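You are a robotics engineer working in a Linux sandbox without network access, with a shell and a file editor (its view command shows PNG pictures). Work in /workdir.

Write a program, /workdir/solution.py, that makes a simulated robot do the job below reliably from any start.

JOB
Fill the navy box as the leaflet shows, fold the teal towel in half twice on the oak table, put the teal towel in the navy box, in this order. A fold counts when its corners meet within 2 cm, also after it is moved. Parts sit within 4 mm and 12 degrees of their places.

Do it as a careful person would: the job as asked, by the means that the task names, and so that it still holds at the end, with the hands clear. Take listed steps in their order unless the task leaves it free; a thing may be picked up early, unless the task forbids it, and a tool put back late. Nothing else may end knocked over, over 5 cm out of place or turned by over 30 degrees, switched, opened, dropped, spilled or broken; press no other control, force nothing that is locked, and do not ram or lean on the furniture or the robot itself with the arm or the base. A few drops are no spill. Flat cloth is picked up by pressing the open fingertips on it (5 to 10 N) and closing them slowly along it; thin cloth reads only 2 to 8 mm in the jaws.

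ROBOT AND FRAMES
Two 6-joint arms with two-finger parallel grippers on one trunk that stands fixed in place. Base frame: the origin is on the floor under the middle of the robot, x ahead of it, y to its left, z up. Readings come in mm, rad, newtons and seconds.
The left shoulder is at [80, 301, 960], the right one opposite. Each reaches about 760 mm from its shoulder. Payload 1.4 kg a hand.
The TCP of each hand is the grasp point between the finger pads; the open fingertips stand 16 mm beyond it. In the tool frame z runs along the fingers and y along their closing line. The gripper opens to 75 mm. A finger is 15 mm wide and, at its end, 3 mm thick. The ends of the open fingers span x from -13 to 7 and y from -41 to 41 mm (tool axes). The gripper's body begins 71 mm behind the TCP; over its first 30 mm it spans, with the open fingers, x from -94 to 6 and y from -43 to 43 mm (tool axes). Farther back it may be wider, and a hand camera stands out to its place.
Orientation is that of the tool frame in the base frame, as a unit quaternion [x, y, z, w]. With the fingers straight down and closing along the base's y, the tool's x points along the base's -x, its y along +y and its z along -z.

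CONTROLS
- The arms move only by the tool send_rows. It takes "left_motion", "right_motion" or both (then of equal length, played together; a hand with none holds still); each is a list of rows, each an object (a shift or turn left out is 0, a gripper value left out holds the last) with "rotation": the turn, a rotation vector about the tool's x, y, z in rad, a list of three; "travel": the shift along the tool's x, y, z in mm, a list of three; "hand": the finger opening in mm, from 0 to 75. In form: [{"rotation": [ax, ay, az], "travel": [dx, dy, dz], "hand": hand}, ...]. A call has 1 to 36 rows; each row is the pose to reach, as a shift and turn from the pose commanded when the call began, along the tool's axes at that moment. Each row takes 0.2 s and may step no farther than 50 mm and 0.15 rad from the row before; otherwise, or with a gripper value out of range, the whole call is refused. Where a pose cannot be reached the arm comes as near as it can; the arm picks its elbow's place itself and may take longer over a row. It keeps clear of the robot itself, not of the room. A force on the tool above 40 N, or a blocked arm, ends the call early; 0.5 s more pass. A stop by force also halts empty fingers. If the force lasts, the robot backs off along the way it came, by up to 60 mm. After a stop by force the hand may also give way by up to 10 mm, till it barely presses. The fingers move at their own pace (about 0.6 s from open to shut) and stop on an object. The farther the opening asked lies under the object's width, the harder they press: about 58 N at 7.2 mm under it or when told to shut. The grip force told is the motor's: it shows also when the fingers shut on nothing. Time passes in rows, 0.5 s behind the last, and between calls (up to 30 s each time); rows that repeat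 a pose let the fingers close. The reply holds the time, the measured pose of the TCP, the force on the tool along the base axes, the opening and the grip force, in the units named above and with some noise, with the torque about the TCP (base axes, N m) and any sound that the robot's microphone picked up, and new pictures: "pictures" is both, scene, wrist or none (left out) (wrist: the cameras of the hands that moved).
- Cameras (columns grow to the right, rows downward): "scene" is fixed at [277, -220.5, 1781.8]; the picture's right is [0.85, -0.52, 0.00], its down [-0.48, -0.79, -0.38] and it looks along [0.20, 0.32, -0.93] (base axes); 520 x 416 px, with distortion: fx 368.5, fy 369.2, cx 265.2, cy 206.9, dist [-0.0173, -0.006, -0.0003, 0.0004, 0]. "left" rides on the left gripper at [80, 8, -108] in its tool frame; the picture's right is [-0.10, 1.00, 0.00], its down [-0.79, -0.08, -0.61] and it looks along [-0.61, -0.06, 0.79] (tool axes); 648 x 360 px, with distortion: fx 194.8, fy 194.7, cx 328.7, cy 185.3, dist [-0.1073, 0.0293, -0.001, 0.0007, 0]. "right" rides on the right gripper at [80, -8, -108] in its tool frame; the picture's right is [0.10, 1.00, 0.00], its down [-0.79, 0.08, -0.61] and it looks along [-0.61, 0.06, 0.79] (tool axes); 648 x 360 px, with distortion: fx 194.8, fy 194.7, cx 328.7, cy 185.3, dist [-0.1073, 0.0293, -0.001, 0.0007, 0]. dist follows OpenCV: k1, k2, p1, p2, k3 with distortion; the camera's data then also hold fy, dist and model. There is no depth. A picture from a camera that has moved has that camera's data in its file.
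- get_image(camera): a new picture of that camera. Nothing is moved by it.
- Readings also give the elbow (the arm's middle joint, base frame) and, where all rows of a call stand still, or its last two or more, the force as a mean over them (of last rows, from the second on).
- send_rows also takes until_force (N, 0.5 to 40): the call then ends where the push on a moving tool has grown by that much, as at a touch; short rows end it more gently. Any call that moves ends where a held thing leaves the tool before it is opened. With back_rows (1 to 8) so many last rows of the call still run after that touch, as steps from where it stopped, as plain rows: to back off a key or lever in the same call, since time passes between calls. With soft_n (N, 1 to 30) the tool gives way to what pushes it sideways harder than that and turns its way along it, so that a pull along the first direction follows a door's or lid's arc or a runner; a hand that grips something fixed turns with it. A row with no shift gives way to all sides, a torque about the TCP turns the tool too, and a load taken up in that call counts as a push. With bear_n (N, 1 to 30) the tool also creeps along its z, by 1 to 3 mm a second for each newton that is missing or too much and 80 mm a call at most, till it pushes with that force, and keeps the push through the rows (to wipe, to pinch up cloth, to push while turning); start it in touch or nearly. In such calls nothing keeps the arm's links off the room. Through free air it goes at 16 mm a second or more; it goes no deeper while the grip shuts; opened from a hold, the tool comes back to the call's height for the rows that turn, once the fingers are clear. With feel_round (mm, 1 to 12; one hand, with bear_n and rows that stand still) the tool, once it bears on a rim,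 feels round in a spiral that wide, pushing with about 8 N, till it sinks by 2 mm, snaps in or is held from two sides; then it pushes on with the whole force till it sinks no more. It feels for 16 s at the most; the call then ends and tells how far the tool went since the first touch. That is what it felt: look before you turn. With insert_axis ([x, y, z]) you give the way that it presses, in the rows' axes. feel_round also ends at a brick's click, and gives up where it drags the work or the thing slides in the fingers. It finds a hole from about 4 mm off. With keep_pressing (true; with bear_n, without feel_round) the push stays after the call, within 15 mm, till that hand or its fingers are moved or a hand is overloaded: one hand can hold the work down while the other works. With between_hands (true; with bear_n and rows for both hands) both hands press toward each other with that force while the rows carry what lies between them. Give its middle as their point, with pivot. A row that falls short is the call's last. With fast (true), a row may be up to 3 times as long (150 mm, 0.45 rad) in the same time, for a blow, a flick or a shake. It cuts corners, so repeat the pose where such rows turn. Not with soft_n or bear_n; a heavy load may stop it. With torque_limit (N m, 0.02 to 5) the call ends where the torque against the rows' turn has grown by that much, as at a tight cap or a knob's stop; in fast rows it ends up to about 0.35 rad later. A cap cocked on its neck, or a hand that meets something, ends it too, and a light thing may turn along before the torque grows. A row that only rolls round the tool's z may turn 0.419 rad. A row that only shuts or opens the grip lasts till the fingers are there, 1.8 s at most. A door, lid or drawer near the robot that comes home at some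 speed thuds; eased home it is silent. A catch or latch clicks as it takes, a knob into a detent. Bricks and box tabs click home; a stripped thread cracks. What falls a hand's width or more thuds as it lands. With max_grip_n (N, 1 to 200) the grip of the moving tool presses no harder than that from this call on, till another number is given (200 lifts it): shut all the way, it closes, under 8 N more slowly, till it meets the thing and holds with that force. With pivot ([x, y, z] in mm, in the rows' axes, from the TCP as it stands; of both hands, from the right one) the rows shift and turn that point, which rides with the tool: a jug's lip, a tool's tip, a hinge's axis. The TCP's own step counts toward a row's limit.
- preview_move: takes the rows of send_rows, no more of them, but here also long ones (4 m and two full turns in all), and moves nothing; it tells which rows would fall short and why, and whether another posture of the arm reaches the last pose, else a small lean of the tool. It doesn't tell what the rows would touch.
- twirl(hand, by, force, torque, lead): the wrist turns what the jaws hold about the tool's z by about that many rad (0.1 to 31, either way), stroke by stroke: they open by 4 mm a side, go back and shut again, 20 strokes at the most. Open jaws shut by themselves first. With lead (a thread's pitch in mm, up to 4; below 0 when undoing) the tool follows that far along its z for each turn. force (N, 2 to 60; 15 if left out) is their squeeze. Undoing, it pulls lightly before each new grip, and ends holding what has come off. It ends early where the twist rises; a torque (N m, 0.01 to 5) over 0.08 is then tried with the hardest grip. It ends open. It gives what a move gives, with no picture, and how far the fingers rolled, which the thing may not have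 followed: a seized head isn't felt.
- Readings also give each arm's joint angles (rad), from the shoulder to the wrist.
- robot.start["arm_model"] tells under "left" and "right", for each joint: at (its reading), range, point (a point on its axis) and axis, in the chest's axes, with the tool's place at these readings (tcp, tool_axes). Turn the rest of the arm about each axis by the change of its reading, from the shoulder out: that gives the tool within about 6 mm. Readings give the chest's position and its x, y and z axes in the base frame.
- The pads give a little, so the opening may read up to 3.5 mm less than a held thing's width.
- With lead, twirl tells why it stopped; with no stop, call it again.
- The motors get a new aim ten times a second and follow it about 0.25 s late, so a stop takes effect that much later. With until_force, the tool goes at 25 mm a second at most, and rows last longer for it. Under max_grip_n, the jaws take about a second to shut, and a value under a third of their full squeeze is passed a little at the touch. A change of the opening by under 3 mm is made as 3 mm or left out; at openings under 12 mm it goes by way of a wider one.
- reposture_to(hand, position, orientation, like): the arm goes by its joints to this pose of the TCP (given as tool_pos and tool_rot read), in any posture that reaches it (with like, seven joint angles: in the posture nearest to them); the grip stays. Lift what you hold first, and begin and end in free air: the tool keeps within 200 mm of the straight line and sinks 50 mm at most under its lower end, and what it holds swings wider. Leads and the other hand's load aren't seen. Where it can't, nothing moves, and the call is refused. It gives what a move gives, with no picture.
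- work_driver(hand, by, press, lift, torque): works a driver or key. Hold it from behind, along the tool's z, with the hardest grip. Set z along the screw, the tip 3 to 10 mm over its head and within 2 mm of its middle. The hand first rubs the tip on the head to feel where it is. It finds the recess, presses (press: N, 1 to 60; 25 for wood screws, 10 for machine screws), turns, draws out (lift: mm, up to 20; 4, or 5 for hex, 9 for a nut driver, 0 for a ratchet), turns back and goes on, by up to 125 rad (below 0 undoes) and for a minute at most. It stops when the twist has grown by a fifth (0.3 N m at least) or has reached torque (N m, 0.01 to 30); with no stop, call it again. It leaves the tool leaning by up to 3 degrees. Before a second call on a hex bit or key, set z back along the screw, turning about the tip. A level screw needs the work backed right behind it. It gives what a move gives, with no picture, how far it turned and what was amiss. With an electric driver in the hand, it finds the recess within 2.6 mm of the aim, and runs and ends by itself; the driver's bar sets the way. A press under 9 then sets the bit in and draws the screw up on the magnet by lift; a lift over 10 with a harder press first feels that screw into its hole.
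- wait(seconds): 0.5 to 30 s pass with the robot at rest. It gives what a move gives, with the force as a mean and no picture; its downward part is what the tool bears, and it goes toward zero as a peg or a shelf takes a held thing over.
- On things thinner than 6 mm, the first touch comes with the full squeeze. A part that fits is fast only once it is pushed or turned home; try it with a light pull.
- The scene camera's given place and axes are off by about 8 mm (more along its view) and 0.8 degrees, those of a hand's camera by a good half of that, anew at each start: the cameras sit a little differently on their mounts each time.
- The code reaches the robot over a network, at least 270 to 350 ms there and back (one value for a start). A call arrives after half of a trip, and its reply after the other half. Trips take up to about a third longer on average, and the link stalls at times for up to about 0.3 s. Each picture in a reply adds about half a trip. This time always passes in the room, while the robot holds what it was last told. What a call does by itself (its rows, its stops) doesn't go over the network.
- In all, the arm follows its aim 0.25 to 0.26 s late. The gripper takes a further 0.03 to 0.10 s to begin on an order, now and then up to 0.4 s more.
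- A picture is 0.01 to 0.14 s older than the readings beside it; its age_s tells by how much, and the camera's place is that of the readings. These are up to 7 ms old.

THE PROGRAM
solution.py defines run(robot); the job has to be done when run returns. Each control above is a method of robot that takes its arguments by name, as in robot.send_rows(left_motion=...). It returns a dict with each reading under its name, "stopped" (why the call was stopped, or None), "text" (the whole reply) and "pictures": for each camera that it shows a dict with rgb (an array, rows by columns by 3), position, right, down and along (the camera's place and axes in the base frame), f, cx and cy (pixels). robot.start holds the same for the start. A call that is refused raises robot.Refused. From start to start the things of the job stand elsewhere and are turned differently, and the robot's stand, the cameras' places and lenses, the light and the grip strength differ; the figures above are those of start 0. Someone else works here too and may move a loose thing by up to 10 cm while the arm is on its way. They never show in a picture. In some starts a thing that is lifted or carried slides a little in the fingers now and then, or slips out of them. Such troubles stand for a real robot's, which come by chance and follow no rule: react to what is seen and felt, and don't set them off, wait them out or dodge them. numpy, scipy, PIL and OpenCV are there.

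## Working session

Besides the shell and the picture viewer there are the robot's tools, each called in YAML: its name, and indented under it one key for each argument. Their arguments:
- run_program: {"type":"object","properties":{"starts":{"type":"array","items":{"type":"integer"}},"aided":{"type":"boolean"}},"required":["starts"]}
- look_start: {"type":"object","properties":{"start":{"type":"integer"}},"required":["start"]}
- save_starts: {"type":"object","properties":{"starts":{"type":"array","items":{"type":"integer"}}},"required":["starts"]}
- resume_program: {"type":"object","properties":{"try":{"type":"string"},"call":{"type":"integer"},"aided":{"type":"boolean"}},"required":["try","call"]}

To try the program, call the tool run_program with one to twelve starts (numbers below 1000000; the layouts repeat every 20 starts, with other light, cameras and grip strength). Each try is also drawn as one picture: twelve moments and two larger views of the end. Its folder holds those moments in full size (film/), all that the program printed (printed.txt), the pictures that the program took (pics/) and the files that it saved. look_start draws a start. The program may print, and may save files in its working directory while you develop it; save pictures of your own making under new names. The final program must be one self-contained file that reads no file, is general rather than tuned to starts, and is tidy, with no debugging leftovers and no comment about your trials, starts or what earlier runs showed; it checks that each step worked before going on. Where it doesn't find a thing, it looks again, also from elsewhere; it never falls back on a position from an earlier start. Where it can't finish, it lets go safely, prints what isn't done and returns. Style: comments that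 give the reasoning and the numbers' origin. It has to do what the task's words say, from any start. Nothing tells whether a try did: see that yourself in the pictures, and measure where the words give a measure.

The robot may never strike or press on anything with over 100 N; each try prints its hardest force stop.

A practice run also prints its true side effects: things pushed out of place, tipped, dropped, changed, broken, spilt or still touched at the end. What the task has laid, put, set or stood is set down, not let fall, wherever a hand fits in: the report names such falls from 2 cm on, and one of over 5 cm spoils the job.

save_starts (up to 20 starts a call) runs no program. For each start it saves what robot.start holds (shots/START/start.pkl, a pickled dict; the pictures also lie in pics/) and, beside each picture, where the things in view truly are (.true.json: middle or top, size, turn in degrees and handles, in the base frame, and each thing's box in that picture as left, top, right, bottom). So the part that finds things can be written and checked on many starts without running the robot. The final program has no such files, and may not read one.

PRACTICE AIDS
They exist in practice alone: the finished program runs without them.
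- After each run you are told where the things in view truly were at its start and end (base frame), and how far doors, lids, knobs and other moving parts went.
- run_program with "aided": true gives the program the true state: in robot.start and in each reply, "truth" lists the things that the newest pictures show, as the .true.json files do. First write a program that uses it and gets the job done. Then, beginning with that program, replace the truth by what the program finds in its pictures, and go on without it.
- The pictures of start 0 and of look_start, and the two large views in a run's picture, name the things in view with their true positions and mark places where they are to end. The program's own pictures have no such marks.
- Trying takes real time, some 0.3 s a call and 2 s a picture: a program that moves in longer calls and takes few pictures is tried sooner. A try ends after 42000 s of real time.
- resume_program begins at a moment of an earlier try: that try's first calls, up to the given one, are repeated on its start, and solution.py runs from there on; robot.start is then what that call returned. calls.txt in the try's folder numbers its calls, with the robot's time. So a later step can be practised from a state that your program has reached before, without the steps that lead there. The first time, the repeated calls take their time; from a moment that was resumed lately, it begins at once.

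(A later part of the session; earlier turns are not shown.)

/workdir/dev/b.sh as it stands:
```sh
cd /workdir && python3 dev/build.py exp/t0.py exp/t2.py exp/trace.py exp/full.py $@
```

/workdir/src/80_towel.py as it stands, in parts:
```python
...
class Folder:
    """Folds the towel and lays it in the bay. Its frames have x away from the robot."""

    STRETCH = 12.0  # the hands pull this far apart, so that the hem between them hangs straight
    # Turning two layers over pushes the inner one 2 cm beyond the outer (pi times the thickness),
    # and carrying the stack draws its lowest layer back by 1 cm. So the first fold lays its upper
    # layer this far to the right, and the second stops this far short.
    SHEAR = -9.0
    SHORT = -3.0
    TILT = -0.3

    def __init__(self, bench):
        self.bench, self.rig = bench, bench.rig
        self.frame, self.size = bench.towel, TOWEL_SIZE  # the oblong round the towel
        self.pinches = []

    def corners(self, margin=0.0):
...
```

```bash
cd /workdir && cat exp/t0.py exp/t2.py exp/trace.py exp/full.py dev/wrap.py; cat dev/rep.py
```

```text
def truec():
    t=_REC.truth.get('teal towel');return None if not t else np.array(t[0]['own_corners'])+OFF
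def tc(frame=None):
    C=truec()
    if C is None: return ''
    if frame is not None: C=Pose(frame.p*[1,1,0]+[0,0,740],frame.R).inv()@C
    return str(np.round(C).astype(int).tolist()).replace(' ','')+f" top{_REC.truth['teal towel'][0]['top_z']-740:.0f}"
OFF=np.zeros(3)
def setoff(bench):
    """truth -> survey frame, from box and block"""
    global OFF
    OFF=np.mean([bench.marks[k].pose.p-_REC.truth[n][0]['centre'] for k,n in(('box','navy box'),('block','wooden stock block')) if n in _REC.truth],0)*[1,1,0];bench.OFF=OFF
def resume(path,robot):
    global OFF
    s=restore('/workdir/runs/'+path+'.pkl');f=s[0] if isinstance(s,tuple) else s;b=getattr(f,'bench',f);b.rig.robot=robot;OFF=getattr(b,'OFF',OFF)
    return s
Arm.push=0.0
def rel(a):
    C=truec();d=np.round(C-C[3]).astype(int);sp=max(norm((C[i]-C[j])[:2]) for i,j in a)
    return f"2nd{d[0,:2].tolist()} 3rd{d[1,:2].tolist()} top{d[2,:2].tolist()} z{np.round(C[:3,2]-C[3,2]).astype(int).tolist()} ** {sp:.0f}".replace(', ',',')
F1=[(0,3),(1,2)];F2=list(itertools.combinations(range(4),2))
_take=Pinch.take
def take(self,corner):
    C=truec();e=np.zeros(3) if C is None else min(C-corner.p,key=lambda v:norm(v[:2]))
    try: _take(self,corner)
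    finally: say(' take',self.arm.side[0],self.layers,'inset',self.inset[:2].round(),'tip',(corner.inv()@self.tip)[:2].round(),'op',self.arm.opening,'F',self.arm.force[2].round(),f'{self.lean:.2f}/{self.heading}')
Pinch.take=take
_foot=Folder.foot
def foot(self,guess,reach):
    r=_foot(self,guess,reach);C=truec();fr=r or guess
    say(' foot',None if r is None else (r.p-guess.p)[:2].round(),'' if C is None else np.round(fr.inv()@C[[3,2]])[:,:2].tolist());return r
Folder.foot=foot
import functools as _ft
def _brief(x):
    if isinstance(x,Pose): return f'P{np.round(x.p,1)}y{math.degrees(x.yaw):.1f}'
    if isinstance(x,Arm): return x.side
    if isinstance(x,Part): return x.name
    if isinstance(x,View): return 'v'
    if isinstance(x,(tuple,list)): return '('+','.join(map(_brief,x))+')'
    if isinstance(x,dict): return '{'+','.join(f'{k}:{_brief(v)}' for k,v in x.items())+'}'
    if isinstance(x,np.ndarray): return str(np.round(x,1).tolist())
    if isinstance(x,float): return f'{x:.2f}'
    return 'f' if callable(x) else str(x)[:30]
def trace(cls,*names,extra=None):
    for name in names:
        def mk(f,name):
            def g(self,*a,**k):
                r=f(self,*a,**k);say(cls.__name__+'.'+name,_brief(a),'->',_brief(r),extra(self,a,r) if extra else '');return r
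            return g
        setattr(cls,name,mk(getattr(cls,name),name))
def near_truth(name,p):
    ts=_REC.seen.get(name) if hasattr(_REC,'seen') else None
    if not ts: return ''
    t=min(ts,key=lambda t:norm(np.array(t['centre'])-p));return f"T{t['centre']}t{t['tilt']}z{t['foot_top_z']}"
_N={'box':'navy box','block':'wooden stock block'}
trace(Bench,'search','calibrate')
0 and trace(Bench,'watch',extra=lambda s,a,r:near_truth(_N[a[1]],np.zeros(3)))
trace(Survey,'sight_fingers')
trace(Balls,'pick','put')
trace(Balls,'look_again',extra=lambda s,a,r:near_truth(a[1]+' gift ball',np.zeros(3)))
trace(Parts,'take','insert',extra=lambda s,a,r:f'w{s.arm.opening}')
_peck=Parts.peck
def _pk(s,entry,tip):
    m=getattr(s,'miss',None);s.miss=None;r=_peck(s,entry,tip);say('   lastmiss',_brief(m),'tip',_brief(tip),r,'at',_brief(s.arm.pose@tip-entry@tip),'F',s.arm.force);return r
Parts.peck=_pk
trace(Carrier,'station','carry','needed','in_hand',extra=lambda s,a,r:near_truth(_N['block'],np.zeros(3))+f' droop{np.round(s.arm.droop[3:])} z{s.arm.pose.p[2]:.0f}')
trace(Arm,'anchor');trace(Arm,'approach',extra=lambda s,a,r:f'{_brief(s.pose.p-a[0].p)} {s.force} droop{_brief(s.droop[3:])}')
_th=tee_head
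def tee_head(v,near,reach):
    r=_th(v,near,reach);say('   head',_brief(None if r is None else r-near));return r
_steps=steps
def steps(bench,carrier):
    def wrap(w,s):
        def g():
            try: s()
            except Trouble as e: say('NOTE',w,e);raise
            if w=='look round' and _REC.truth: setoff(bench)
            tag={'look round':'look','bring the block within reach':'block','box the white ball':'balls','box ball marker':'parts','clear the towel':'filled'}.get(w)
            if tag: checkpoint(tag,(bench,carrier))
        return w,g
    return [wrap(*x) for x in _steps(bench,carrier)]
_find=Folder.find
def find(f):
    _find(f);C=truec();k=getattr(f,'k',0);f.k=k+1;ex=''
    if C is not None:
        if f.size[1]>300: ex=f'L{np.round(C[0]-C[3])[:2]} R{np.round(C[1]-C[2])[:2]} gap{(f.bench.box.inv()@C[1:3])[:,1].min()-125:.0f}' if f.size[0]<200 else ''
        else: ex=rel(F2)+(f' bay{(f.bench.box.inv()@f.frame.p-BAY_MIDDLE)[:2].round()}' if f.boxed() else '')
    say('NOTE towel',f.size.round(),ex);checkpoint(f't{k}',f)
Folder.find=find
_pd=Folder.put_down
def pd(f):
    if f.pinches: say('NOTE put_down',[p.arm.opening for p in f.pinches])
    _pd(f)
Folder.put_down=pd


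# ================================================================ DEV WRAPPER (not in the final program)
import pickle as _pickle, sys as _sys, types as _types, traceback as _tb, os as _os, time as _time, builtins as _bi, io as _io
np.set_printoptions(precision=2, suppress=True, linewidth=200)
_out = None
def say(*a):
    global _out
    if _out is None: _out = open('out.txt', 'a')
    _bi.print(f'[{_REC.n} {_REC.clock:.0f}]', *a, file=_out); _out.flush()
class _P(_pickle.Pickler):
    def persistent_id(self, o):
        if isinstance(o, Rec): return 'robot'
        if isinstance(o, np.ndarray) and o.dtype == np.float32 and o.size > 500000: return 'none'
        if isinstance(o, (type, _types.FunctionType)) and globals().get(getattr(o, '__name__', '')) is o and getattr(o, '__module__', None) == __name__: return 'g:' + o.__name__
class _U(_pickle.Unpickler):
    def persistent_load(self, k): return _REC if k == 'robot' else None if k == 'none' else globals()[k[2:]]
def checkpoint(tag, state):
    _P(open(f'ck_{tag}.pkl', 'wb')).dump((_REC.n, state)); say('checkpoint', tag)
def restore(path):
    n, state = _U(open(path, 'rb')).load(); _REC.n = n
    return state
class Rec:
    def __init__(s, robot):
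        s.r = robot; s.n = 0; s.start = robot.start; s.Refused = robot.Refused; s.clock = 0; s.truth = {}
        s.f = open('log.pkl', 'wb'); s.note('start', {}, robot.start)
    def note(s, name, kw, r):
        s.clock = r.get('clock', s.clock)
        if r.get('pictures'):
            seen = {}
            for t in r.get('truth', []) or []:
                if 'top' in t: continue
                seen.setdefault(t['name'], []).append(t)
            s.truth.update(seen); s.seen = seen
        q = dict(r); q['pictures'] = {k: {**v, 'rgb': cv2.imencode('.png', v['rgb'])[1]} for k, v in (r.get('pictures') or {}).items()}
        _pickle.dump((s.n, name, kw, q), s.f); s.f.flush()
    def __getattr__(s, name):
        f = getattr(s.r, name)
        def g(**kw):
            r = f(**kw)
            if name != 'preview_move' or True: s.n += 1
            s.note(name, kw, r)
            if name == 'send_rows' and (r['stopped'] or 'out of reach' in r['text']):
                say('  !', r['stopped'], [l for l in r['text'].split('\n') if 'out of reach' in l])
            return r
        return g
_real_run = run
def run(robot):
    global _REC
    _REC = Rec(robot); t0 = _time.time()
    try: _real_run(_REC)
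    except Exception: say(_tb.format_exc()); _bi.print(_tb.format_exc()[-400:])
    say('real', round(_time.time() - t0))
"""python3 dev/rep.py run: brief report per start"""
import sys,glob,re
for d in sorted(glob.glob(f'/workdir/runs/{sys.argv[1]}*')):
    T=open(d+'/out.txt').read().split('\n');o=[]
    for l in T:
        n=l[1:].split(' ')[0]
        if 'sight_fingers' in l: o.append('f'+l.split('-> ')[1].strip().replace(' ',''))
        elif 'lastmiss' in l: o.append('+' if 'True' in l else '-')
        elif '  ! ' in l: o.append(f'\n   {l[:110]}')
        elif 'approach' in l and 'False' in l: o.append(f'\n   {l[:130]}')
        elif ('Balls.pick' in l or 'Parts.' in l) and ('False' in l or '> None' in l): o.append(f'\n   {l[:90]}')
        elif 'Carrier.carry' in l: o.append('carry')
        elif ' take [' in l or ' take l' in l or ' take r' in l: o.append(re.sub(r'[ .]+(?=[] -])','',l.split(' take ')[1]) if ' 1 inset' not in l else 'op'+l.split(' op ')[1].split()[0])
        elif 'Balls.put' in l: o.append('b')
        elif 'Bench.search' in l: o.append('S'+n)
        elif 'Trouble' in l and 'raise' not in l or 'Error' in l or l.startswith('NOTE') or '] NOTE' in l: o.append('\n   '+l[:160])
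        elif 'checkpoint' in l: o.append(l.split()[-1]+'@'+n)
    print(d.split('/')[-1],' '.join(o))
```

```bash
cd /workdir && sed -i 's/    SHORT = -3.0/    SHORT = -9.0/; s/    SHEAR = -9.0/    SHEAR = -10.0/' src/80_towel.py && sh dev/b.sh
```

```text
2445 lines
```

run_program:
  starts: [5,7,9,10,11,12,14,15,16,17,18,20]
  aided: true

```text
start 5: the program ran to its end; ended at 668 s after 341 calls; force stops 0; side effects: none; picture: runs/067_start5/film.png
truly, at the start (base frame, mm): white gift ball middle [637.0, 289.0, 761.0], turned -104.0 degrees; yellow gift ball middle [678.0, 412.0, 761.0], turned -31.0 degrees; pink gift ball middle [405.0, 460.0, 761.0], turned -106.0 degrees; orange golf tee middle [369.0, 295.0, 781.0], turned -90.0 degrees; orange golf tee middle [404.0, 296.0, 781.0], turned -90.0 degrees; orange golf tee middle [440.0, 296.0, 781.0], turned -90.0 degrees; orange golf tee middle [476.0, 296.0, 781.0], turned -90.0 degrees; silver pitch repairer middle [524.0, 295.0, 782.0], turned -90.0 degrees; red ball marker middle [574.0, 295.0, 766.0], turned -90.0 degrees; teal towel middle [528.0, 9.0, 743.0], its own corners [[384.0, 207.0, 743.0], [385.0, -174.0, 743.0], [663.0, -184.0, 743.0], [662.0, 197.0, 745.0]], 100% lying open; oak table top [640.0, 0.0, 740.0], turned -90.0 degrees; navy box top [561.0, -335.0, 746.0], turned -90.0 degrees; wooden stock block middle [475.0, 332.0, 751.0], turned -90.0 degrees; navy box middle [500.0, -335.0, 757.0], turned -90.0 degrees
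truly, at the end (base frame, mm): white gift ball middle [427.0, -260.0, 777.0], turned 60.0 degrees; yellow gift ball middle [427.0, -335.0, 777.0], turned 169.0 degrees; pink gift ball middle [427.0, -410.0, 777.0], turned 73.0 degrees; orange golf tee middle [367.0, -325.0, 781.0], turned -138.0 degrees; orange golf tee middle [368.0, -294.0, 781.0], turned -129.0 degrees; orange golf tee middle [367.0, -263.0, 781.0], turned -119.0 degrees; orange golf tee middle [369.0, -231.0, 781.0], turned -111.0 degrees; silver pitch repairer middle [367.0, -367.0, 782.0], turned -90.0 degrees; red ball marker middle [367.0, -422.0, 766.0], turned -90.0 degrees; teal towel middle [563.0, -340.0, 758.0], its own corners [[495.0, -239.0, 754.0], [493.0, -255.0, 766.0], [499.0, -259.0, 770.0], [501.0, -249.0, 749.0]], 27% lying open; oak table top [640.0, 0.0, 740.0], turned -90.0 degrees; navy box top [561.0, -335.0, 746.0], turned -90.0 degrees; navy box middle [500.0, -335.0, 757.0], turned -90.0 degrees; wooden stock block middle [476.0, 335.0, 751.0], turned -90.0 degrees
Done.

start 7: the program ran to its end; ended at 600 s after 290 calls; force stops 0; side effects: none; picture: runs/067_start7/film.png
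truly, at the start (base frame, mm): white gift ball middle [679.0, 74.0, 761.0], turned -90.0 degrees; yellow gift ball middle [656.0, -32.0, 761.0], turned 56.0 degrees; pink gift ball middle [439.0, 84.0, 761.0], turned -15.0 degrees; orange golf tee middle [280.0, -72.0, 781.0], turned -88.0 degrees; orange golf tee middle [315.0, -70.0, 781.0], turned -88.0 degrees; orange golf tee middle [351.0, -68.0, 781.0], turned -88.0 degrees; orange golf tee middle [387.0, -67.0, 781.0], turned -88.0 degrees; silver pitch repairer middle [435.0, -65.0, 782.0], turned -88.0 degrees; red ball marker middle [485.0, -63.0, 766.0], turned -88.0 degrees; teal towel middle [435.0, -338.0, 743.0], its own corners [[302.0, -132.0, 743.0], [282.0, -512.0, 743.0], [559.0, -538.0, 743.0], [580.0, -158.0, 745.0]], 100% lying open; oak table top [590.0, -350.0, 740.0], turned -90.0 degrees; navy box top [511.0, -685.0, 746.0], turned -90.0 degrees; wooden stock block middle [384.0, -30.0, 751.0], turned -88.0 degrees
truly, at the end (base frame, mm): white gift ball middle [377.0, -610.0, 777.0], turned 108.0 degrees; yellow gift ball middle [377.0, -685.0, 777.0], turned 63.0 degrees; pink gift ball middle [377.0, -760.0, 777.0], turned -83.0 degrees; orange golf tee middle [318.0, -675.0, 781.0], turned 139.0 degrees; orange golf tee middle [318.0, -645.0, 781.0], turned 175.0 degrees; orange golf tee middle [319.0, -613.0, 781.0], turned -179.0 degrees; orange golf tee middle [318.0, -583.0, 781.0], turned -172.0 degrees; silver pitch repairer middle [318.0, -717.0, 782.0], turned 90.0 degrees; red ball marker middle [319.0, -772.0, 766.0], turned -90.0 degrees; teal towel middle [518.0, -691.0, 759.0], its own corners [[451.0, -596.0, 754.0], [449.0, -604.0, 767.0], [451.0, -614.0,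 769.0], [458.0, -591.0, 749.0]], 27% lying open; oak table top [590.0, -350.0, 740.0], turned -90.0 degrees; navy box top [511.0, -685.0, 746.0], turned -90.0 degrees; navy box middle [450.0, -685.0, 757.0], turned -90.0 degrees
Done.

start 9: the program ran to its end; ended at 677 s after 361 calls; force stops 0; side effects: none; picture: runs/067_start9/film.png
truly, at the start (base frame, mm): white gift ball middle [271.0, 455.0, 761.0], turned -138.0 degrees; yellow gift ball middle [720.0, 427.0, 761.0], turned 55.0 degrees; pink gift ball middle [629.0, 578.0, 761.0], turned 149.0 degrees; orange golf tee middle [325.0, 369.0, 781.0], turned -88.0 degrees; orange golf tee middle [360.0, 371.0, 781.0], turned -88.0 degrees; orange golf tee middle [396.0, 373.0, 781.0], turned -88.0 degrees; orange golf tee middle [432.0, 374.0, 781.0], turned -88.0 degrees; silver pitch repairer middle [480.0, 375.0, 782.0], turned -88.0 degrees; red ball marker middle [530.0, 377.0, 766.0], turned -88.0 degrees; teal towel middle [406.0, 129.0, 743.0], its own corners [[248.0, 315.0, 743.0], [277.0, -64.0, 743.0], [555.0, -53.0, 743.0], [526.0, 326.0, 745.0]], 100% lying open; oak table top [590.0, 100.0, 740.0], turned -90.0 degrees; navy box top [511.0, -235.0, 746.0], turned -90.0 degrees; wooden stock block middle [429.0, 411.0, 751.0], turned -88.0 degrees; navy box middle [450.0, -235.0, 757.0], turned -90.0 degrees
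truly, at the end (base frame, mm): white gift ball middle [377.0, -160.0, 777.0], turned 62.0 degrees; yellow gift ball middle [377.0, -235.0, 777.0], turned -82.0 degrees; pink gift ball middle [377.0, -310.0, 777.0], turned -32.0 degrees; orange golf tee middle [318.0, -226.0, 781.0], turned -126.0 degrees; orange golf tee middle [319.0, -193.0, 781.0], turned -116.0 degrees; orange golf tee middle [318.0, -162.0, 781.0], turned -107.0 degrees; orange golf tee middle [317.0, -133.0, 781.0], turned -99.0 degrees; silver pitch repairer middle [319.0, -268.0, 782.0], turned -90.0 degrees; red ball marker middle [318.0, -321.0, 766.0], turned -90.0 degrees; teal towel middle [506.0, -243.0, 759.0], its own corners [[431.0, -154.0, 755.0], [431.0, -159.0, 765.0], [431.0, -169.0, 768.0], [434.0, -159.0, 749.0]], 27% lying open; oak table top [590.0, 100.0, 740.0], turned -90.0 degrees; navy box top [511.0, -235.0, 746.0], turned -90.0 degrees; wooden stock block middle [431.0, 411.0, 751.0], turned -88.0 degrees; navy box middle [450.0, -235.0, 757.0], turned -90.0 degrees
Done.

start 10: the program ran to its end; ended at 690 s after 359 calls; force stops 0; side effects: none; picture: runs/067_start10/film.png
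truly, at the start (base frame, mm): white gift ball middle [520.0, 450.0, 761.0], turned -154.0 degrees; yellow gift ball middle [711.0, 340.0, 761.0], turned -168.0 degrees; pink gift ball middle [628.0, 258.0, 761.0], turned -13.0 degrees; orange golf tee middle [351.0, 290.0, 781.0], turned -92.0 degrees; orange golf tee middle [386.0, 290.0, 781.0], turned -92.0 degrees; orange golf tee middle [422.0, 289.0, 781.0], turned -92.0 degrees; orange golf tee middle [458.0, 287.0, 781.0], turned -92.0 degrees; silver pitch repairer middle [506.0, 285.0, 782.0], turned -92.0 degrees; red ball marker middle [556.0, 284.0, 766.0], turned -92.0 degrees; teal towel middle [558.0, 37.0, 743.0], its own corners [[421.0, 240.0, 743.0], [409.0, -141.0, 743.0], [686.0, -160.0, 743.0], [698.0, 220.0, 745.0]], 100% lying open; oak table top [640.0, 0.0, 740.0], turned -90.0 degrees; navy box top [561.0, -335.0, 746.0], turned -90.0 degrees; navy box middle [500.0, -335.0, 757.0], turned -90.0 degrees; wooden stock block middle [458.0, 324.0, 751.0], turned -92.0 degrees
truly, at the end (base frame, mm): white gift ball middle [427.0, -260.0, 777.0], turned -15.0 degrees; yellow gift ball middle [427.0, -335.0, 777.0], turned 67.0 degrees; pink gift ball middle [427.0, -410.0, 777.0], turned -164.0 degrees; orange golf tee middle [369.0, -326.0, 781.0], turned -128.0 degrees; orange golf tee middle [369.0, -294.0, 781.0], turned -119.0 degrees; orange golf tee middle [369.0, -262.0, 781.0], turned -109.0 degrees; orange golf tee middle [369.0, -231.0, 781.0], turned -105.0 degrees; silver pitch repairer middle [367.0, -367.0, 782.0], turned -90.0 degrees; red ball marker middle [367.0, -421.0, 766.0], turned -90.0 degrees; teal towel middle [564.0, -341.0, 758.0], its own corners [[492.0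, -249.0, 755.0], [493.0, -254.0, 766.0], [496.0, -260.0, 770.0], [495.0, -254.0, 749.0]], 26% lying open; oak table top [640.0, 0.0, 740.0], turned -90.0 degrees; navy box top [561.0, -335.0, 746.0], turned -90.0 degrees; navy box middle [500.0, -335.0, 757.0], turned -90.0 degrees; wooden stock block middle [457.0, 331.0, 751.0], turned -92.0 degrees
Done.

start 11: the program ran to its end; ended at 744 s after 385 calls; force stops 0; side effects: none; picture: runs/067_start11/film.png
truly, at the start (base frame, mm): white gift ball middle [678.0, 444.0, 761.0], turned 19.0 degrees; yellow gift ball middle [605.0, 315.0, 761.0], turned 119.0 degrees; pink gift ball middle [340.0, 525.0, 761.0], turned 150.0 degrees; orange golf tee middle [319.0, 345.0, 781.0], turned -90.0 degrees; orange golf tee middle [354.0, 346.0, 781.0], turned -90.0 degrees; orange golf tee middle [390.0, 346.0, 781.0], turned -90.0 degrees; orange golf tee middle [426.0, 346.0, 781.0], turned -90.0 degrees; silver pitch repairer middle [474.0, 345.0, 782.0], turned -90.0 degrees; red ball marker middle [524.0, 345.0, 766.0], turned -90.0 degrees; teal towel middle [451.0, 53.0, 743.0], its own corners [[308.0, 251.0, 743.0], [307.0, -129.0, 743.0], [585.0, -140.0, 743.0], [586.0, 240.0, 745.0]], 100% lying open; oak table top [590.0, 50.0, 740.0], turned -90.0 degrees; navy box top [511.0, -285.0, 746.0], turned -90.0 degrees; wooden stock block middle [425.0, 382.0, 751.0], turned -90.0 degrees; navy box middle [450.0, -285.0, 757.0], turned -90.0 degrees
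truly, at the end (base frame, mm): white gift ball middle [377.0, -210.0, 777.0], turned -171.0 degrees; yellow gift ball middle [377.0, -285.0, 777.0], turned -21.0 degrees; pink gift ball middle [377.0, -360.0, 777.0], turned -38.0 degrees; orange golf tee middle [318.0, -274.0, 781.0], turned -129.0 degrees; orange golf tee middle [319.0, -243.0, 781.0], turned -115.0 degrees; orange golf tee middle [317.0, -212.0, 781.0], turned -106.0 degrees; orange golf tee middle [319.0, -181.0, 781.0], turned -90.0 degrees; silver pitch repairer middle [318.0, -317.0, 782.0], turned -90.0 degrees; red ball marker middle [317.0, -373.0, 766.0], turned -90.0 degrees; teal towel middle [511.0, -284.0, 758.0], its own corners [[438.0, -187.0, 755.0], [440.0, -205.0, 765.0], [441.0, -213.0, 768.0], [442.0, -188.0, 749.0]], 27% lying open; oak table top [590.0, 50.0, 740.0], turned -90.0 degrees; navy box top [511.0, -285.0, 746.0], turned -90.0 degrees; wooden stock block middle [424.0, 385.0, 751.0], turned -90.0 degrees; navy box middle [450.0, -285.0, 757.0], turned -90.0 degrees
Done.

start 12: the program ran to its end; ended at 647 s after 341 calls; force stops 0; side effects: none; picture: runs/067_start12/film.png
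truly, at the start (base frame, mm): white gift ball middle [381.0, 582.0, 761.0], turned -11.0 degrees; yellow gift ball middle [665.0, 368.0, 761.0], turned -10.0 degrees; pink gift ball middle [597.0, 580.0, 761.0], turned -14.0 degrees; orange golf tee middle [309.0, 384.0, 781.0], turned -95.0 degrees; orange golf tee middle [345.0, 382.0, 781.0], turned -95.0 degrees; orange golf tee middle [381.0, 379.0, 781.0], turned -95.0 degrees; orange golf tee middle [416.0, 376.0, 781.0], turned -95.0 degrees; silver pitch repairer middle [464.0, 371.0, 782.0], turned -95.0 degrees; red ball marker middle [514.0, 367.0, 766.0], turned -95.0 degrees; teal towel middle [470.0, 98.0, 743.0], its own corners [[326.0, 296.0, 743.0], [327.0, -85.0, 743.0], [605.0, -95.0, 743.0], [604.0, 286.0, 745.0]], 100% lying open; oak table top [590.0, 100.0, 740.0], turned -90.0 degrees; navy box top [511.0, -235.0, 746.0], turned -90.0 degrees; wooden stock block middle [418.0, 413.0, 751.0], turned -95.0 degrees; navy box middle [450.0, -235.0, 757.0], turned -90.0 degrees
truly, at the end (base frame, mm): white gift ball middle [377.0, -160.0, 777.0], turned 179.0 degrees; yellow gift ball middle [377.0, -235.0, 777.0], turned -158.0 degrees; pink gift ball middle [377.0, -310.0, 777.0], turned 165.0 degrees; orange golf tee middle [317.0, -226.0, 781.0], turned -122.0 degrees; orange golf tee middle [318.0, -195.0, 781.0], turned -115.0 degrees; orange golf tee middle [319.0, -164.0, 781.0], turned -115.0 degrees; orange golf tee middle [319.0, -131.0, 781.0], turned -96.0 degrees; silver pitch repairer middle [317.0, -267.0, 782.0], turned -90.0 degrees; red ball marker middle [318.0, -323.0, 766.0], turned -90.0 degrees; teal towel middle [513.0, -245.0, 758.0], its own corners [[438.0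, -155.0, 754.0], [434.0, -171.0, 765.0], [431.0, -177.0, 768.0], [441.0, -158.0, 749.0]], 28% lying open; oak table top [590.0, 100.0, 740.0], turned -90.0 degrees; navy box top [511.0, -235.0, 746.0], turned -90.0 degrees; wooden stock block middle [420.0, 414.0, 751.0], turned -95.0 degrees; navy box middle [450.0, -235.0, 757.0], turned -90.0 degrees
Done.

start 14: the program ran to its end; ended at 715 s after 362 calls; force stops 0; side effects: none; picture: runs/067_start14/film.png
truly, at the start (base frame, mm): white gift ball middle [672.0, 378.0, 761.0], turned -27.0 degrees; yellow gift ball middle [424.0, 549.0, 761.0], turned -74.0 degrees; pink gift ball middle [599.0, 331.0, 761.0], turned 121.0 degrees; orange golf tee middle [319.0, 345.0, 781.0], turned -90.0 degrees; orange golf tee middle [354.0, 346.0, 781.0], turned -90.0 degrees; orange golf tee middle [390.0, 346.0, 781.0], turned -90.0 degrees; orange golf tee middle [426.0, 346.0, 781.0], turned -90.0 degrees; silver pitch repairer middle [474.0, 345.0, 782.0], turned -90.0 degrees; red ball marker middle [524.0, 345.0, 766.0], turned -90.0 degrees; teal towel middle [508.0, 72.0, 743.0], its own corners [[360.0, 267.0, 743.0], [368.0, -114.0, 743.0], [647.0, -118.0, 743.0], [638.0, 263.0, 745.0]], 100% lying open; oak table top [590.0, 50.0, 740.0], turned -90.0 degrees; navy box top [511.0, -285.0, 746.0], turned -90.0 degrees; wooden stock block middle [425.0, 382.0, 751.0], turned -90.0 degrees; navy box middle [450.0, -285.0, 757.0], turned -90.0 degrees
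truly, at the end (base frame, mm): white gift ball middle [377.0, -210.0, 777.0], turned -170.0 degrees; yellow gift ball middle [377.0, -285.0, 777.0], turned 112.0 degrees; pink gift ball middle [377.0, -360.0, 777.0], turned -36.0 degrees; orange golf tee middle [317.0, -275.0, 781.0], turned -127.0 degrees; orange golf tee middle [319.0, -243.0, 781.0], turned -117.0 degrees; orange golf tee middle [319.0, -212.0, 781.0], turned -111.0 degrees; orange golf tee middle [319.0, -181.0, 781.0], turned -101.0 degrees; silver pitch repairer middle [318.0, -318.0, 782.0], turned -90.0 degrees; red ball marker middle [318.0, -373.0, 766.0], turned -90.0 degrees; teal towel middle [508.0, -293.0, 759.0], its own corners [[433.0, -197.0, 754.0], [431.0, -215.0, 764.0], [434.0, -221.0, 768.0], [438.0, -204.0, 749.0]], 27% lying open; oak table top [590.0, 50.0, 740.0], turned -90.0 degrees; navy box top [511.0, -285.0, 746.0], turned -90.0 degrees; wooden stock block middle [426.0, 384.0, 751.0], turned -90.0 degrees; navy box middle [450.0, -285.0, 757.0], turned -90.0 degrees
Done.

start 15: the program ran to its end; ended at 421 s after 219 calls; force stops 0; side effects: none; picture: runs/067_start15/film.png
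truly, at the start (base frame, mm): white gift ball middle [537.0, 347.0, 761.0], turned 102.0 degrees; yellow gift ball middle [559.0, 453.0, 761.0], turned 8.0 degrees; pink gift ball middle [316.0, 575.0, 761.0], turned -87.0 degrees; orange golf tee middle [269.0, 395.0, 781.0], turned -90.0 degrees; orange golf tee middle [304.0, 396.0, 781.0], turned -90.0 degrees; orange golf tee middle [340.0, 396.0, 781.0], turned -90.0 degrees; orange golf tee middle [376.0, 396.0, 781.0], turned -90.0 degrees; silver pitch repairer middle [424.0, 395.0, 782.0], turned -90.0 degrees; red ball marker middle [474.0, 395.0, 766.0], turned -90.0 degrees; teal towel middle [432.0, 142.0, 743.0], its own corners [[287.0, 339.0, 743.0], [290.0, -42.0, 743.0], [568.0, -50.0, 743.0], [565.0, 331.0, 745.0]], 100% lying open; oak table top [540.0, 100.0, 740.0], turned -90.0 degrees; navy box top [461.0, -235.0, 746.0], turned -90.0 degrees; navy box middle [400.0, -235.0, 757.0], turned -90.0 degrees; wooden stock block middle [375.0, 432.0, 751.0], turned -90.0 degrees; leaflet middle [690.0, 87.0, 873.0], turned -89.0 degrees
truly, at the end (base frame, mm): yellow gift ball middle [327.0, -235.0, 777.0], turned 136.0 degrees; pink gift ball middle [327.0, -310.0, 777.0], turned 84.0 degrees; orange golf tee middle [269.0, 397.0, 781.0], turned -90.0 degrees; silver pitch repairer middle [424.0, 395.0, 782.0], turned -90.0 degrees; red ball marker middle [477.0, 394.0, 766.0], turned -89.0 degrees; teal towel middle [432.0, 142.0, 743.0], its own corners [[287.0, 339.0, 743.0], [290.0, -42.0, 743.0], [568.0, -50.0, 743.0], [565.0, 331.0, 745.0]], 100% lying open; oak table top [540.0, 100.0, 740.0], turned -90.0 degrees; navy box top [461.0, -235.0, 746.0], turned -90.0 degrees; wooden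 stock block middle [378.0, 432.0, 751.0], turned -90.0 degrees; navy box middle [400.0, -235.0, 757.0], turned -90.0 degrees
Not done: box tee 4 (the tee 4 stands out of reach); box pitch repairer; box ball marker; clear the towel; fold the towel twice and lay it in the box

start 16: the program ran to its end; ended at 672 s after 351 calls; force stops 0; side effects: none; picture: runs/067_start16/film.png
truly, at the start (base frame, mm): white gift ball middle [693.0, 350.0, 761.0], turned -152.0 degrees; yellow gift ball middle [616.0, 491.0, 761.0], turned 177.0 degrees; pink gift ball middle [372.0, 510.0, 761.0], turned -47.0 degrees; orange golf tee middle [319.0, 345.0, 781.0], turned -90.0 degrees; orange golf tee middle [354.0, 346.0, 781.0], turned -90.0 degrees; orange golf tee middle [390.0, 346.0, 781.0], turned -90.0 degrees; orange golf tee middle [426.0, 346.0, 781.0], turned -90.0 degrees; silver pitch repairer middle [474.0, 345.0, 782.0], turned -90.0 degrees; red ball marker middle [524.0, 345.0, 766.0], turned -90.0 degrees; teal towel middle [473.0, 55.0, 743.0], its own corners [[328.0, 252.0, 743.0], [331.0, -129.0, 743.0], [609.0, -137.0, 743.0], [606.0, 244.0, 745.0]], 100% lying open; oak table top [590.0, 50.0, 740.0], turned -90.0 degrees; navy box top [511.0, -285.0, 746.0], turned -90.0 degrees; wooden stock block middle [425.0, 382.0, 751.0], turned -90.0 degrees; navy box middle [450.0, -285.0, 757.0], turned -90.0 degrees
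truly, at the end (base frame, mm): white gift ball middle [377.0, -210.0, 777.0], turned 75.0 degrees; yellow gift ball middle [377.0, -285.0, 777.0], turned 11.0 degrees; pink gift ball middle [377.0, -360.0, 777.0], turned 124.0 degrees; orange golf tee middle [319.0, -276.0, 781.0], turned -126.0 degrees; orange golf tee middle [318.0, -244.0, 781.0], turned -127.0 degrees; orange golf tee middle [319.0, -213.0, 781.0], turned -106.0 degrees; orange golf tee middle [319.0, -181.0, 781.0], turned -99.0 degrees; silver pitch repairer middle [318.0, -317.0, 782.0], turned -90.0 degrees; red ball marker middle [317.0, -373.0, 766.0], turned -90.0 degrees; teal towel middle [510.0, -295.0, 759.0], its own corners [[433.0, -204.0, 755.0], [431.0, -222.0, 764.0], [433.0, -225.0, 769.0], [439.0, -207.0, 749.0]], 28% lying open; oak table top [590.0, 50.0, 740.0], turned -90.0 degrees; navy box top [511.0, -285.0, 746.0], turned -90.0 degrees; wooden stock block middle [426.0, 383.0, 751.0], turned -90.0 degrees; navy box middle [450.0, -285.0, 757.0], turned -90.0 degrees
Done.

start 17: the program ran to its end; ended at 686 s after 352 calls; force stops 0; side effects: none; picture: runs/067_start17/film.png
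truly, at the start (base frame, mm): white gift ball middle [365.0, 292.0, 761.0], turned -100.0 degrees; yellow gift ball middle [588.0, 487.0, 761.0], turned 61.0 degrees; pink gift ball middle [456.0, 528.0, 761.0], turned -142.0 degrees; orange golf tee middle [443.0, 314.0, 781.0], turned -85.0 degrees; orange golf tee middle [478.0, 318.0, 781.0], turned -85.0 degrees; orange golf tee middle [513.0, 321.0, 781.0], turned -85.0 degrees; orange golf tee middle [549.0, 324.0, 781.0], turned -85.0 degrees; silver pitch repairer middle [597.0, 327.0, 782.0], turned -85.0 degrees; red ball marker middle [647.0, 332.0, 766.0], turned -85.0 degrees; teal towel middle [576.0, 66.0, 743.0], its own corners [[437.0, 267.0, 743.0], [429.0, -113.0, 743.0], [706.0, -129.0, 743.0], [714.0, 251.0, 745.0]], 100% lying open; oak table top [690.0, 50.0, 740.0], turned -90.0 degrees; navy box top [611.0, -285.0, 746.0], turned -90.0 degrees; navy box middle [550.0, -285.0, 757.0], turned -90.0 degrees; wooden stock block middle [545.0, 360.0, 751.0], turned -85.0 degrees
truly, at the end (base frame, mm): white gift ball middle [477.0, -210.0, 777.0], turned -140.0 degrees; yellow gift ball middle [477.0, -285.0, 777.0], turned 42.0 degrees; pink gift ball middle [477.0, -360.0, 777.0], turned 172.0 degrees; orange golf tee middle [417.0, -276.0, 781.0], turned -149.0 degrees; orange golf tee middle [419.0, -243.0, 781.0], turned -143.0 degrees; orange golf tee middle [419.0, -212.0, 781.0], turned -134.0 degrees; orange golf tee middle [419.0, -181.0, 781.0], turned -126.0 degrees; silver pitch repairer middle [420.0, -317.0, 782.0], turned -90.0 degrees; red ball marker middle [417.0, -373.0, 766.0], turned -92.0 degrees; teal towel middle [606.0, -291.0, 758.0], its own corners [[523.0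, -204.0, 753.0], [517.0, -230.0, 760.0], [525.0, -238.0, 766.0], [533.0, -203.0, 749.0]], 28% lying open; oak table top [690.0, 50.0, 740.0], turned -90.0 degrees; navy box top [611.0, -285.0, 746.0], turned -90.0 degrees; wooden stock block middle [544.0, 361.0, 751.0], turned -85.0 degrees; navy box middle [550.0, -285.0, 757.0], turned -90.0 degrees
Done.

start 18: the program ran to its end; ended at 653 s after 343 calls; force stops 0; side effects: none; picture: runs/067_start18/film.png
truly, at the start (base frame, mm): white gift ball middle [493.0, 465.0, 761.0], turned 170.0 degrees; yellow gift ball middle [663.0, 346.0, 761.0], turned 80.0 degrees; pink gift ball middle [360.0, 454.0, 761.0], turned -113.0 degrees; orange golf tee middle [369.0, 295.0, 781.0], turned -90.0 degrees; orange golf tee middle [404.0, 296.0, 781.0], turned -90.0 degrees; orange golf tee middle [440.0, 296.0, 781.0], turned -90.0 degrees; orange golf tee middle [476.0, 296.0, 781.0], turned -90.0 degrees; silver pitch repairer middle [524.0, 295.0, 782.0], turned -90.0 degrees; red ball marker middle [574.0, 295.0, 766.0], turned -90.0 degrees; teal towel middle [468.0, 21.0, 743.0], its own corners [[301.0, 200.0, 743.0], [348.0, -178.0, 743.0], [626.0, -153.0, 743.0], [578.0, 224.0, 745.0]], 100% lying open; oak table top [640.0, 0.0, 740.0], turned -90.0 degrees; navy box top [561.0, -335.0, 746.0], turned -90.0 degrees; navy box middle [500.0, -335.0, 757.0], turned -90.0 degrees; wooden stock block middle [475.0, 332.0, 751.0], turned -90.0 degrees
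truly, at the end (base frame, mm): white gift ball middle [427.0, -260.0, 777.0], turned 120.0 degrees; yellow gift ball middle [427.0, -335.0, 777.0], turned -71.0 degrees; pink gift ball middle [427.0, -410.0, 777.0], turned 59.0 degrees; orange golf tee middle [368.0, -325.0, 781.0], turned -139.0 degrees; orange golf tee middle [369.0, -293.0, 781.0], turned -131.0 degrees; orange golf tee middle [369.0, -264.0, 781.0], turned -117.0 degrees; orange golf tee middle [369.0, -231.0, 781.0], turned -101.0 degrees; silver pitch repairer middle [369.0, -366.0, 782.0], turned -90.0 degrees; red ball marker middle [368.0, -423.0, 766.0], turned -90.0 degrees; teal towel middle [562.0, -345.0, 759.0], its own corners [[491.0, -250.0, 755.0], [490.0, -262.0, 766.0], [498.0, -259.0, 771.0], [495.0, -259.0, 749.0]], 27% lying open; oak table top [640.0, 0.0, 740.0], turned -90.0 degrees; navy box top [561.0, -335.0, 746.0], turned -90.0 degrees; navy box middle [500.0, -335.0, 757.0], turned -90.0 degrees; wooden stock block middle [473.0, 333.0, 751.0], turned -90.0 degrees
Done.

start 20: the program ran to its end; ended at 698 s after 355 calls; force stops 0; side effects: none; picture: runs/067_start20/film.png
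truly, at the start (base frame, mm): white gift ball middle [735.0, 385.0, 761.0], turned 12.0 degrees; yellow gift ball middle [394.0, 487.0, 761.0], turned -163.0 degrees; pink gift ball middle [489.0, 522.0, 761.0], turned -95.0 degrees; orange golf tee middle [384.0, 335.0, 781.0], turned -91.0 degrees; orange golf tee middle [419.0, 336.0, 781.0], turned -91.0 degrees; orange golf tee middle [455.0, 335.0, 781.0], turned -91.0 degrees; orange golf tee middle [491.0, 335.0, 781.0], turned -91.0 degrees; silver pitch repairer middle [539.0, 333.0, 782.0], turned -91.0 degrees; red ball marker middle [589.0, 333.0, 766.0], turned -91.0 degrees; teal towel middle [502.0, 53.0, 743.0], its own corners [[360.0, 252.0, 743.0], [357.0, -129.0, 743.0], [635.0, -141.0, 743.0], [638.0, 240.0, 745.0]], 100% lying open; oak table top [690.0, 50.0, 740.0], turned -90.0 degrees; navy box top [611.0, -285.0, 746.0], turned -90.0 degrees; navy box middle [550.0, -285.0, 757.0], turned -90.0 degrees; wooden stock block middle [491.0, 372.0, 751.0], turned -91.0 degrees
truly, at the end (base frame, mm): white gift ball middle [477.0, -210.0, 777.0], turned -103.0 degrees; yellow gift ball middle [477.0, -285.0, 777.0], turned 44.0 degrees; pink gift ball middle [477.0, -360.0, 777.0], turned 81.0 degrees; orange golf tee middle [417.0, -275.0, 781.0], turned -128.0 degrees; orange golf tee middle [417.0, -245.0, 781.0], turned -119.0 degrees; orange golf tee middle [419.0, -212.0, 781.0], turned -111.0 degrees; orange golf tee middle [419.0, -180.0, 781.0], turned -104.0 degrees; silver pitch repairer middle [418.0, -317.0, 782.0], turned -90.0 degrees; red ball marker middle [418.0, -371.0, 766.0], turned -90.0 degrees; teal towel middle [608.0, -289.0, 759.0], its own corners [[530.0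, -204.0, 755.0], [531.0, -204.0, 767.0], [530.0, -217.0, 768.0], [535.0, -207.0, 749.0]], 27% lying open; oak table top [690.0, 50.0, 740.0], turned -90.0 degrees; navy box top [611.0, -285.0, 746.0], turned -90.0 degrees; wooden stock block middle [487.0, 374.0, 751.0], turned -91.0 degrees; navy box middle [550.0, -285.0, 757.0], turned -90.0 degrees
Done.
```

```bash
cd /workdir && for d in runs/067*; do echo $d; grep -h "take [lr] [24]\|NOTE\|  ! " $d/out.txt | sed 's/  */ /g' | cut -c1-150; done
```

```text
runs/067_start10
[272 513] NOTE towel [288. 384.] 
[303 578] NOTE towel [152. 381.] L[-1. 9.] R[-8. 12.] gap169
[309 592] take l 2 inset [58. 57.] tip [64. 47.] op 8.1 F 4.0 0.30/0.0
[316 608] NOTE towel [139. 184.] 2nd[-1,9] 3rd[2,3] top[6,-5] z[4,19,21] ** 16
[325 630] take r 4 inset [69. 39.] tip [76. 47.] op 8.1 F 7.0 0.30/0.0
[334 652] NOTE towel [157. 187.] 2nd[-3,5] 3rd[-2,0] top[1,-6] z[6,17,21] ** 12 bay[-1. -1.]
runs/067_start11
[288 545] NOTE towel [285. 386.] 
[316 606] NOTE towel [146. 377.] L[ 0. 12.] R[-10. 16.] gap94
[324 622] take l 2 inset [61. 56.] tip [66. 39.] op 7.4 F 7.0 0.20/0.0
[331 638] NOTE towel [137. 177.] 2nd[0,11] 3rd[-3,-3] top[7,-3] z[0,16,21] ** 16
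[352 685] take r 4 inset [69. 43.] tip [71. 37.] op 8.6 F 10.0 0.20/0.0
[361 706] NOTE towel [152. 192.] 2nd[-4,1] 3rd[-2,-17] top[-1,-25] z[6,16,19] ** 26 bay[-1. 5.]
runs/067_start12
[252 473] NOTE towel [285. 381.] 
[284 539] NOTE towel [149. 382.] L[0. 9.] R[-5. 13.] gap65
[292 556] take l 2 inset [57. 59.] tip [62. 41.] op 10.6 F 7.0 0.20/0.0
[299 571] NOTE towel [142. 182.] 2nd[0,8] 3rd[-2,-3] top[-1,-9] z[4,17,21] ** 17
[308 592] take r 4 inset [68. 42.] tip [74. 44.] op 8.7 F 10.0 0.20/0.0
[317 612] NOTE towel [154. 195.] 2nd[-3,3] 3rd[-7,-13] top[-10,-19] z[5,16,19] ** 23 bay[-1. -5.]
runs/067_start14
[269 523] NOTE towel [288. 378.] 
[300 590] NOTE towel [142. 377.] L[-2. 10.] R[-5. 12.] gap96
[308 606] ! stopped in row 14 (left hand): the held thing left the tool; the commanded pose is now the measured one []
[309 608] take l 2 inset [58. 60.] tip [61. 45.] op 5.8 F 8.0 0.20/0.0
[317 626] NOTE towel [137. 180.] 2nd[-2,10] 3rd[-2,1] top[2,-6] z[3,16,20] ** 16
[326 652] take r 4 inset [68. 40.] tip [77. 53.] op 8.5 F 6.0 0.20/0.0
[335 673] NOTE towel [158. 200.] 2nd[-5,7] 3rd[-7,-11] top[-4,-17] z[5,15,19] ** 24 bay[-3. -1.]
runs/067_start15
[193 377] NOTE box tee 4 the tee 4 stands out of reach
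runs/067_start16
[262 494] NOTE towel [288. 382.] 
[293 559] NOTE towel [151. 379.] L[-2. 9.] R[-7. 13.] gap114
[299 573] take l 2 inset [60. 58.] tip [65. 51.] op 8.2 F 3.0 0.20/0.0
[306 589] NOTE towel [132. 182.] 2nd[-2,9] 3rd[-2,-2] top[4,-5] z[5,15,21] ** 15
[316 611] take r 4 inset [69. 39.] tip [72. 44.] op 8.6 F 8.0 0.20/0.0
[325 632] NOTE towel [157. 202.] 2nd[-6,3] 3rd[-8,-15] top[-6,-18] z[6,15,20] ** 21 bay[ 1. -8.]
runs/067_start17
[259 497] NOTE towel [285. 381.] 
[292 566] NOTE towel [145. 383.] L[-2. 13.] R[-9. 17.] gap96
[300 584] take l 2 inset [60. 59.] tip [61. 43.] op 3.8 F 5.0 0.60/0.0
[307 600] NOTE towel [137. 198.] 2nd[-3,12] 3rd[-11,-15] top[3,-26] z[0,13,18] ** 38
[316 622] take r 4 inset [68. 43.] tip [76. 46.] op 9.8 F 7.0 0.40/0.0
[325 644] NOTE towel [159. 201.] 2nd[-10,-1] 3rd[-16,-27] top[-8,-35] z[4,11,17] ** 36 bay[-8. 2.]
runs/067_start18
[256 475] NOTE towel [294. 378.] 
[287 539] NOTE towel [146. 385.] L[-4. 10.] R[-7. 14.] gap172
[294 559] take l 2 inset [59. 57.] tip [65. 46.] op 7.8 F 3.0 0.30/0.0
[301 575] NOTE towel [139. 186.] 2nd[-4,11] 3rd[-2,1] top[8,-1] z[4,17,23] ** 17
[310 596] take r 4 inset [68. 43.] tip [74. 49.] op 8.4 F 8.0 0.35/0.0
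[319 618] NOTE towel [161. 193.] 2nd[-4,9] 3rd[-5,-3] top[3,0] z[6,17,22] ** 12 bay[-1. -2.]
runs/067_start20
[265 508] NOTE towel [281. 381.] 
[296 574] NOTE towel [145. 384.] L[-3. 10.] R[-6. 13.] gap120
[304 591] take l 2 inset [60. 55.] tip [61. 37.] op 10.4 F 6.0 0.50/0.0
[311 608] NOTE towel [139. 191.] 2nd[-3,9] 3rd[3,11] top[4,-4] z[4,20,19] ** 15
[320 635] take r 4 inset [69. 41.] tip [77. 46.] op 9.1 F 10.0 0.50/0.0
[329 656] NOTE towel [165. 196.] 2nd[-5,3] 3rd[-4,3] top[-5,-10] z[6,18,19] ** 13 bay[-3. 2.]
runs/067_start5
[253 486] NOTE towel [278. 382.] 
[285 554] NOTE towel [142. 378.] L[-6. 8.] R[-9. 13.] gap178
[291 568] take l 2 inset [60. 60.] tip [64. 53.] op 8.7 F 3.0 0.25/0.0
[298 584] NOTE towel [138. 182.] 2nd[-5,9] 3rd[-4,1] top[3,-7] z[3,19,21] ** 18
[307 606] take r 4 inset [67. 41.] tip [77. 46.] op 8.4 F 7.0 0.35/0.0
[316 628] NOTE towel [162. 197.] 2nd[-6,10] 3rd[-8,-6] top[-2,-10] z[5,17,21] ** 20 bay[3. 0.]
runs/067_start7
[200 412] NOTE towel [284. 381.] 
[233 484] NOTE towel [148. 378.] L[-1. 10.] R[-8. 14.] gap65
[240 503] take r 2 inset [57. 58.] tip [64. 43.] op 8.7 F 7.0 0.20/0.0
[247 519] NOTE towel [138. 178.] 2nd[-1,10] 3rd[0,2] top[7,-4] z[3,19,22] ** 16
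[254 535] take r 4 inset [68. 40.] tip [76. 44.] op 11.6 F 9.0 0.20/0.0
[263 557] NOTE towel [152. 202.] 2nd[-7,-5] 3rd[-9,-13] top[-7,-23] z[5,18,20] ** 24 bay[ 8. -1.]
runs/067_start9
[272 504] NOTE towel [288. 384.] 
[304 569] NOTE towel [149. 379.] L[-2. 8.] R[-5. 12.] gap72
[311 584] take l 2 inset [58. 56.] tip [65. 44.] op 6.6 F 6.0 0.20/0.0
[318 599] NOTE towel [138. 182.] 2nd[-2,8] 3rd[1,2] top[3,-6] z[4,18,21] ** 15
[328 622] take r 4 inset [69. 40.] tip [73. 41.] op 8.8 F 10.0 0.20/0.0
[337 642] NOTE towel [156. 197.] 2nd[-3,5] 3rd[-3,0] top[-3,-10] z[6,16,19] ** 15 bay[-4. -6.]
```

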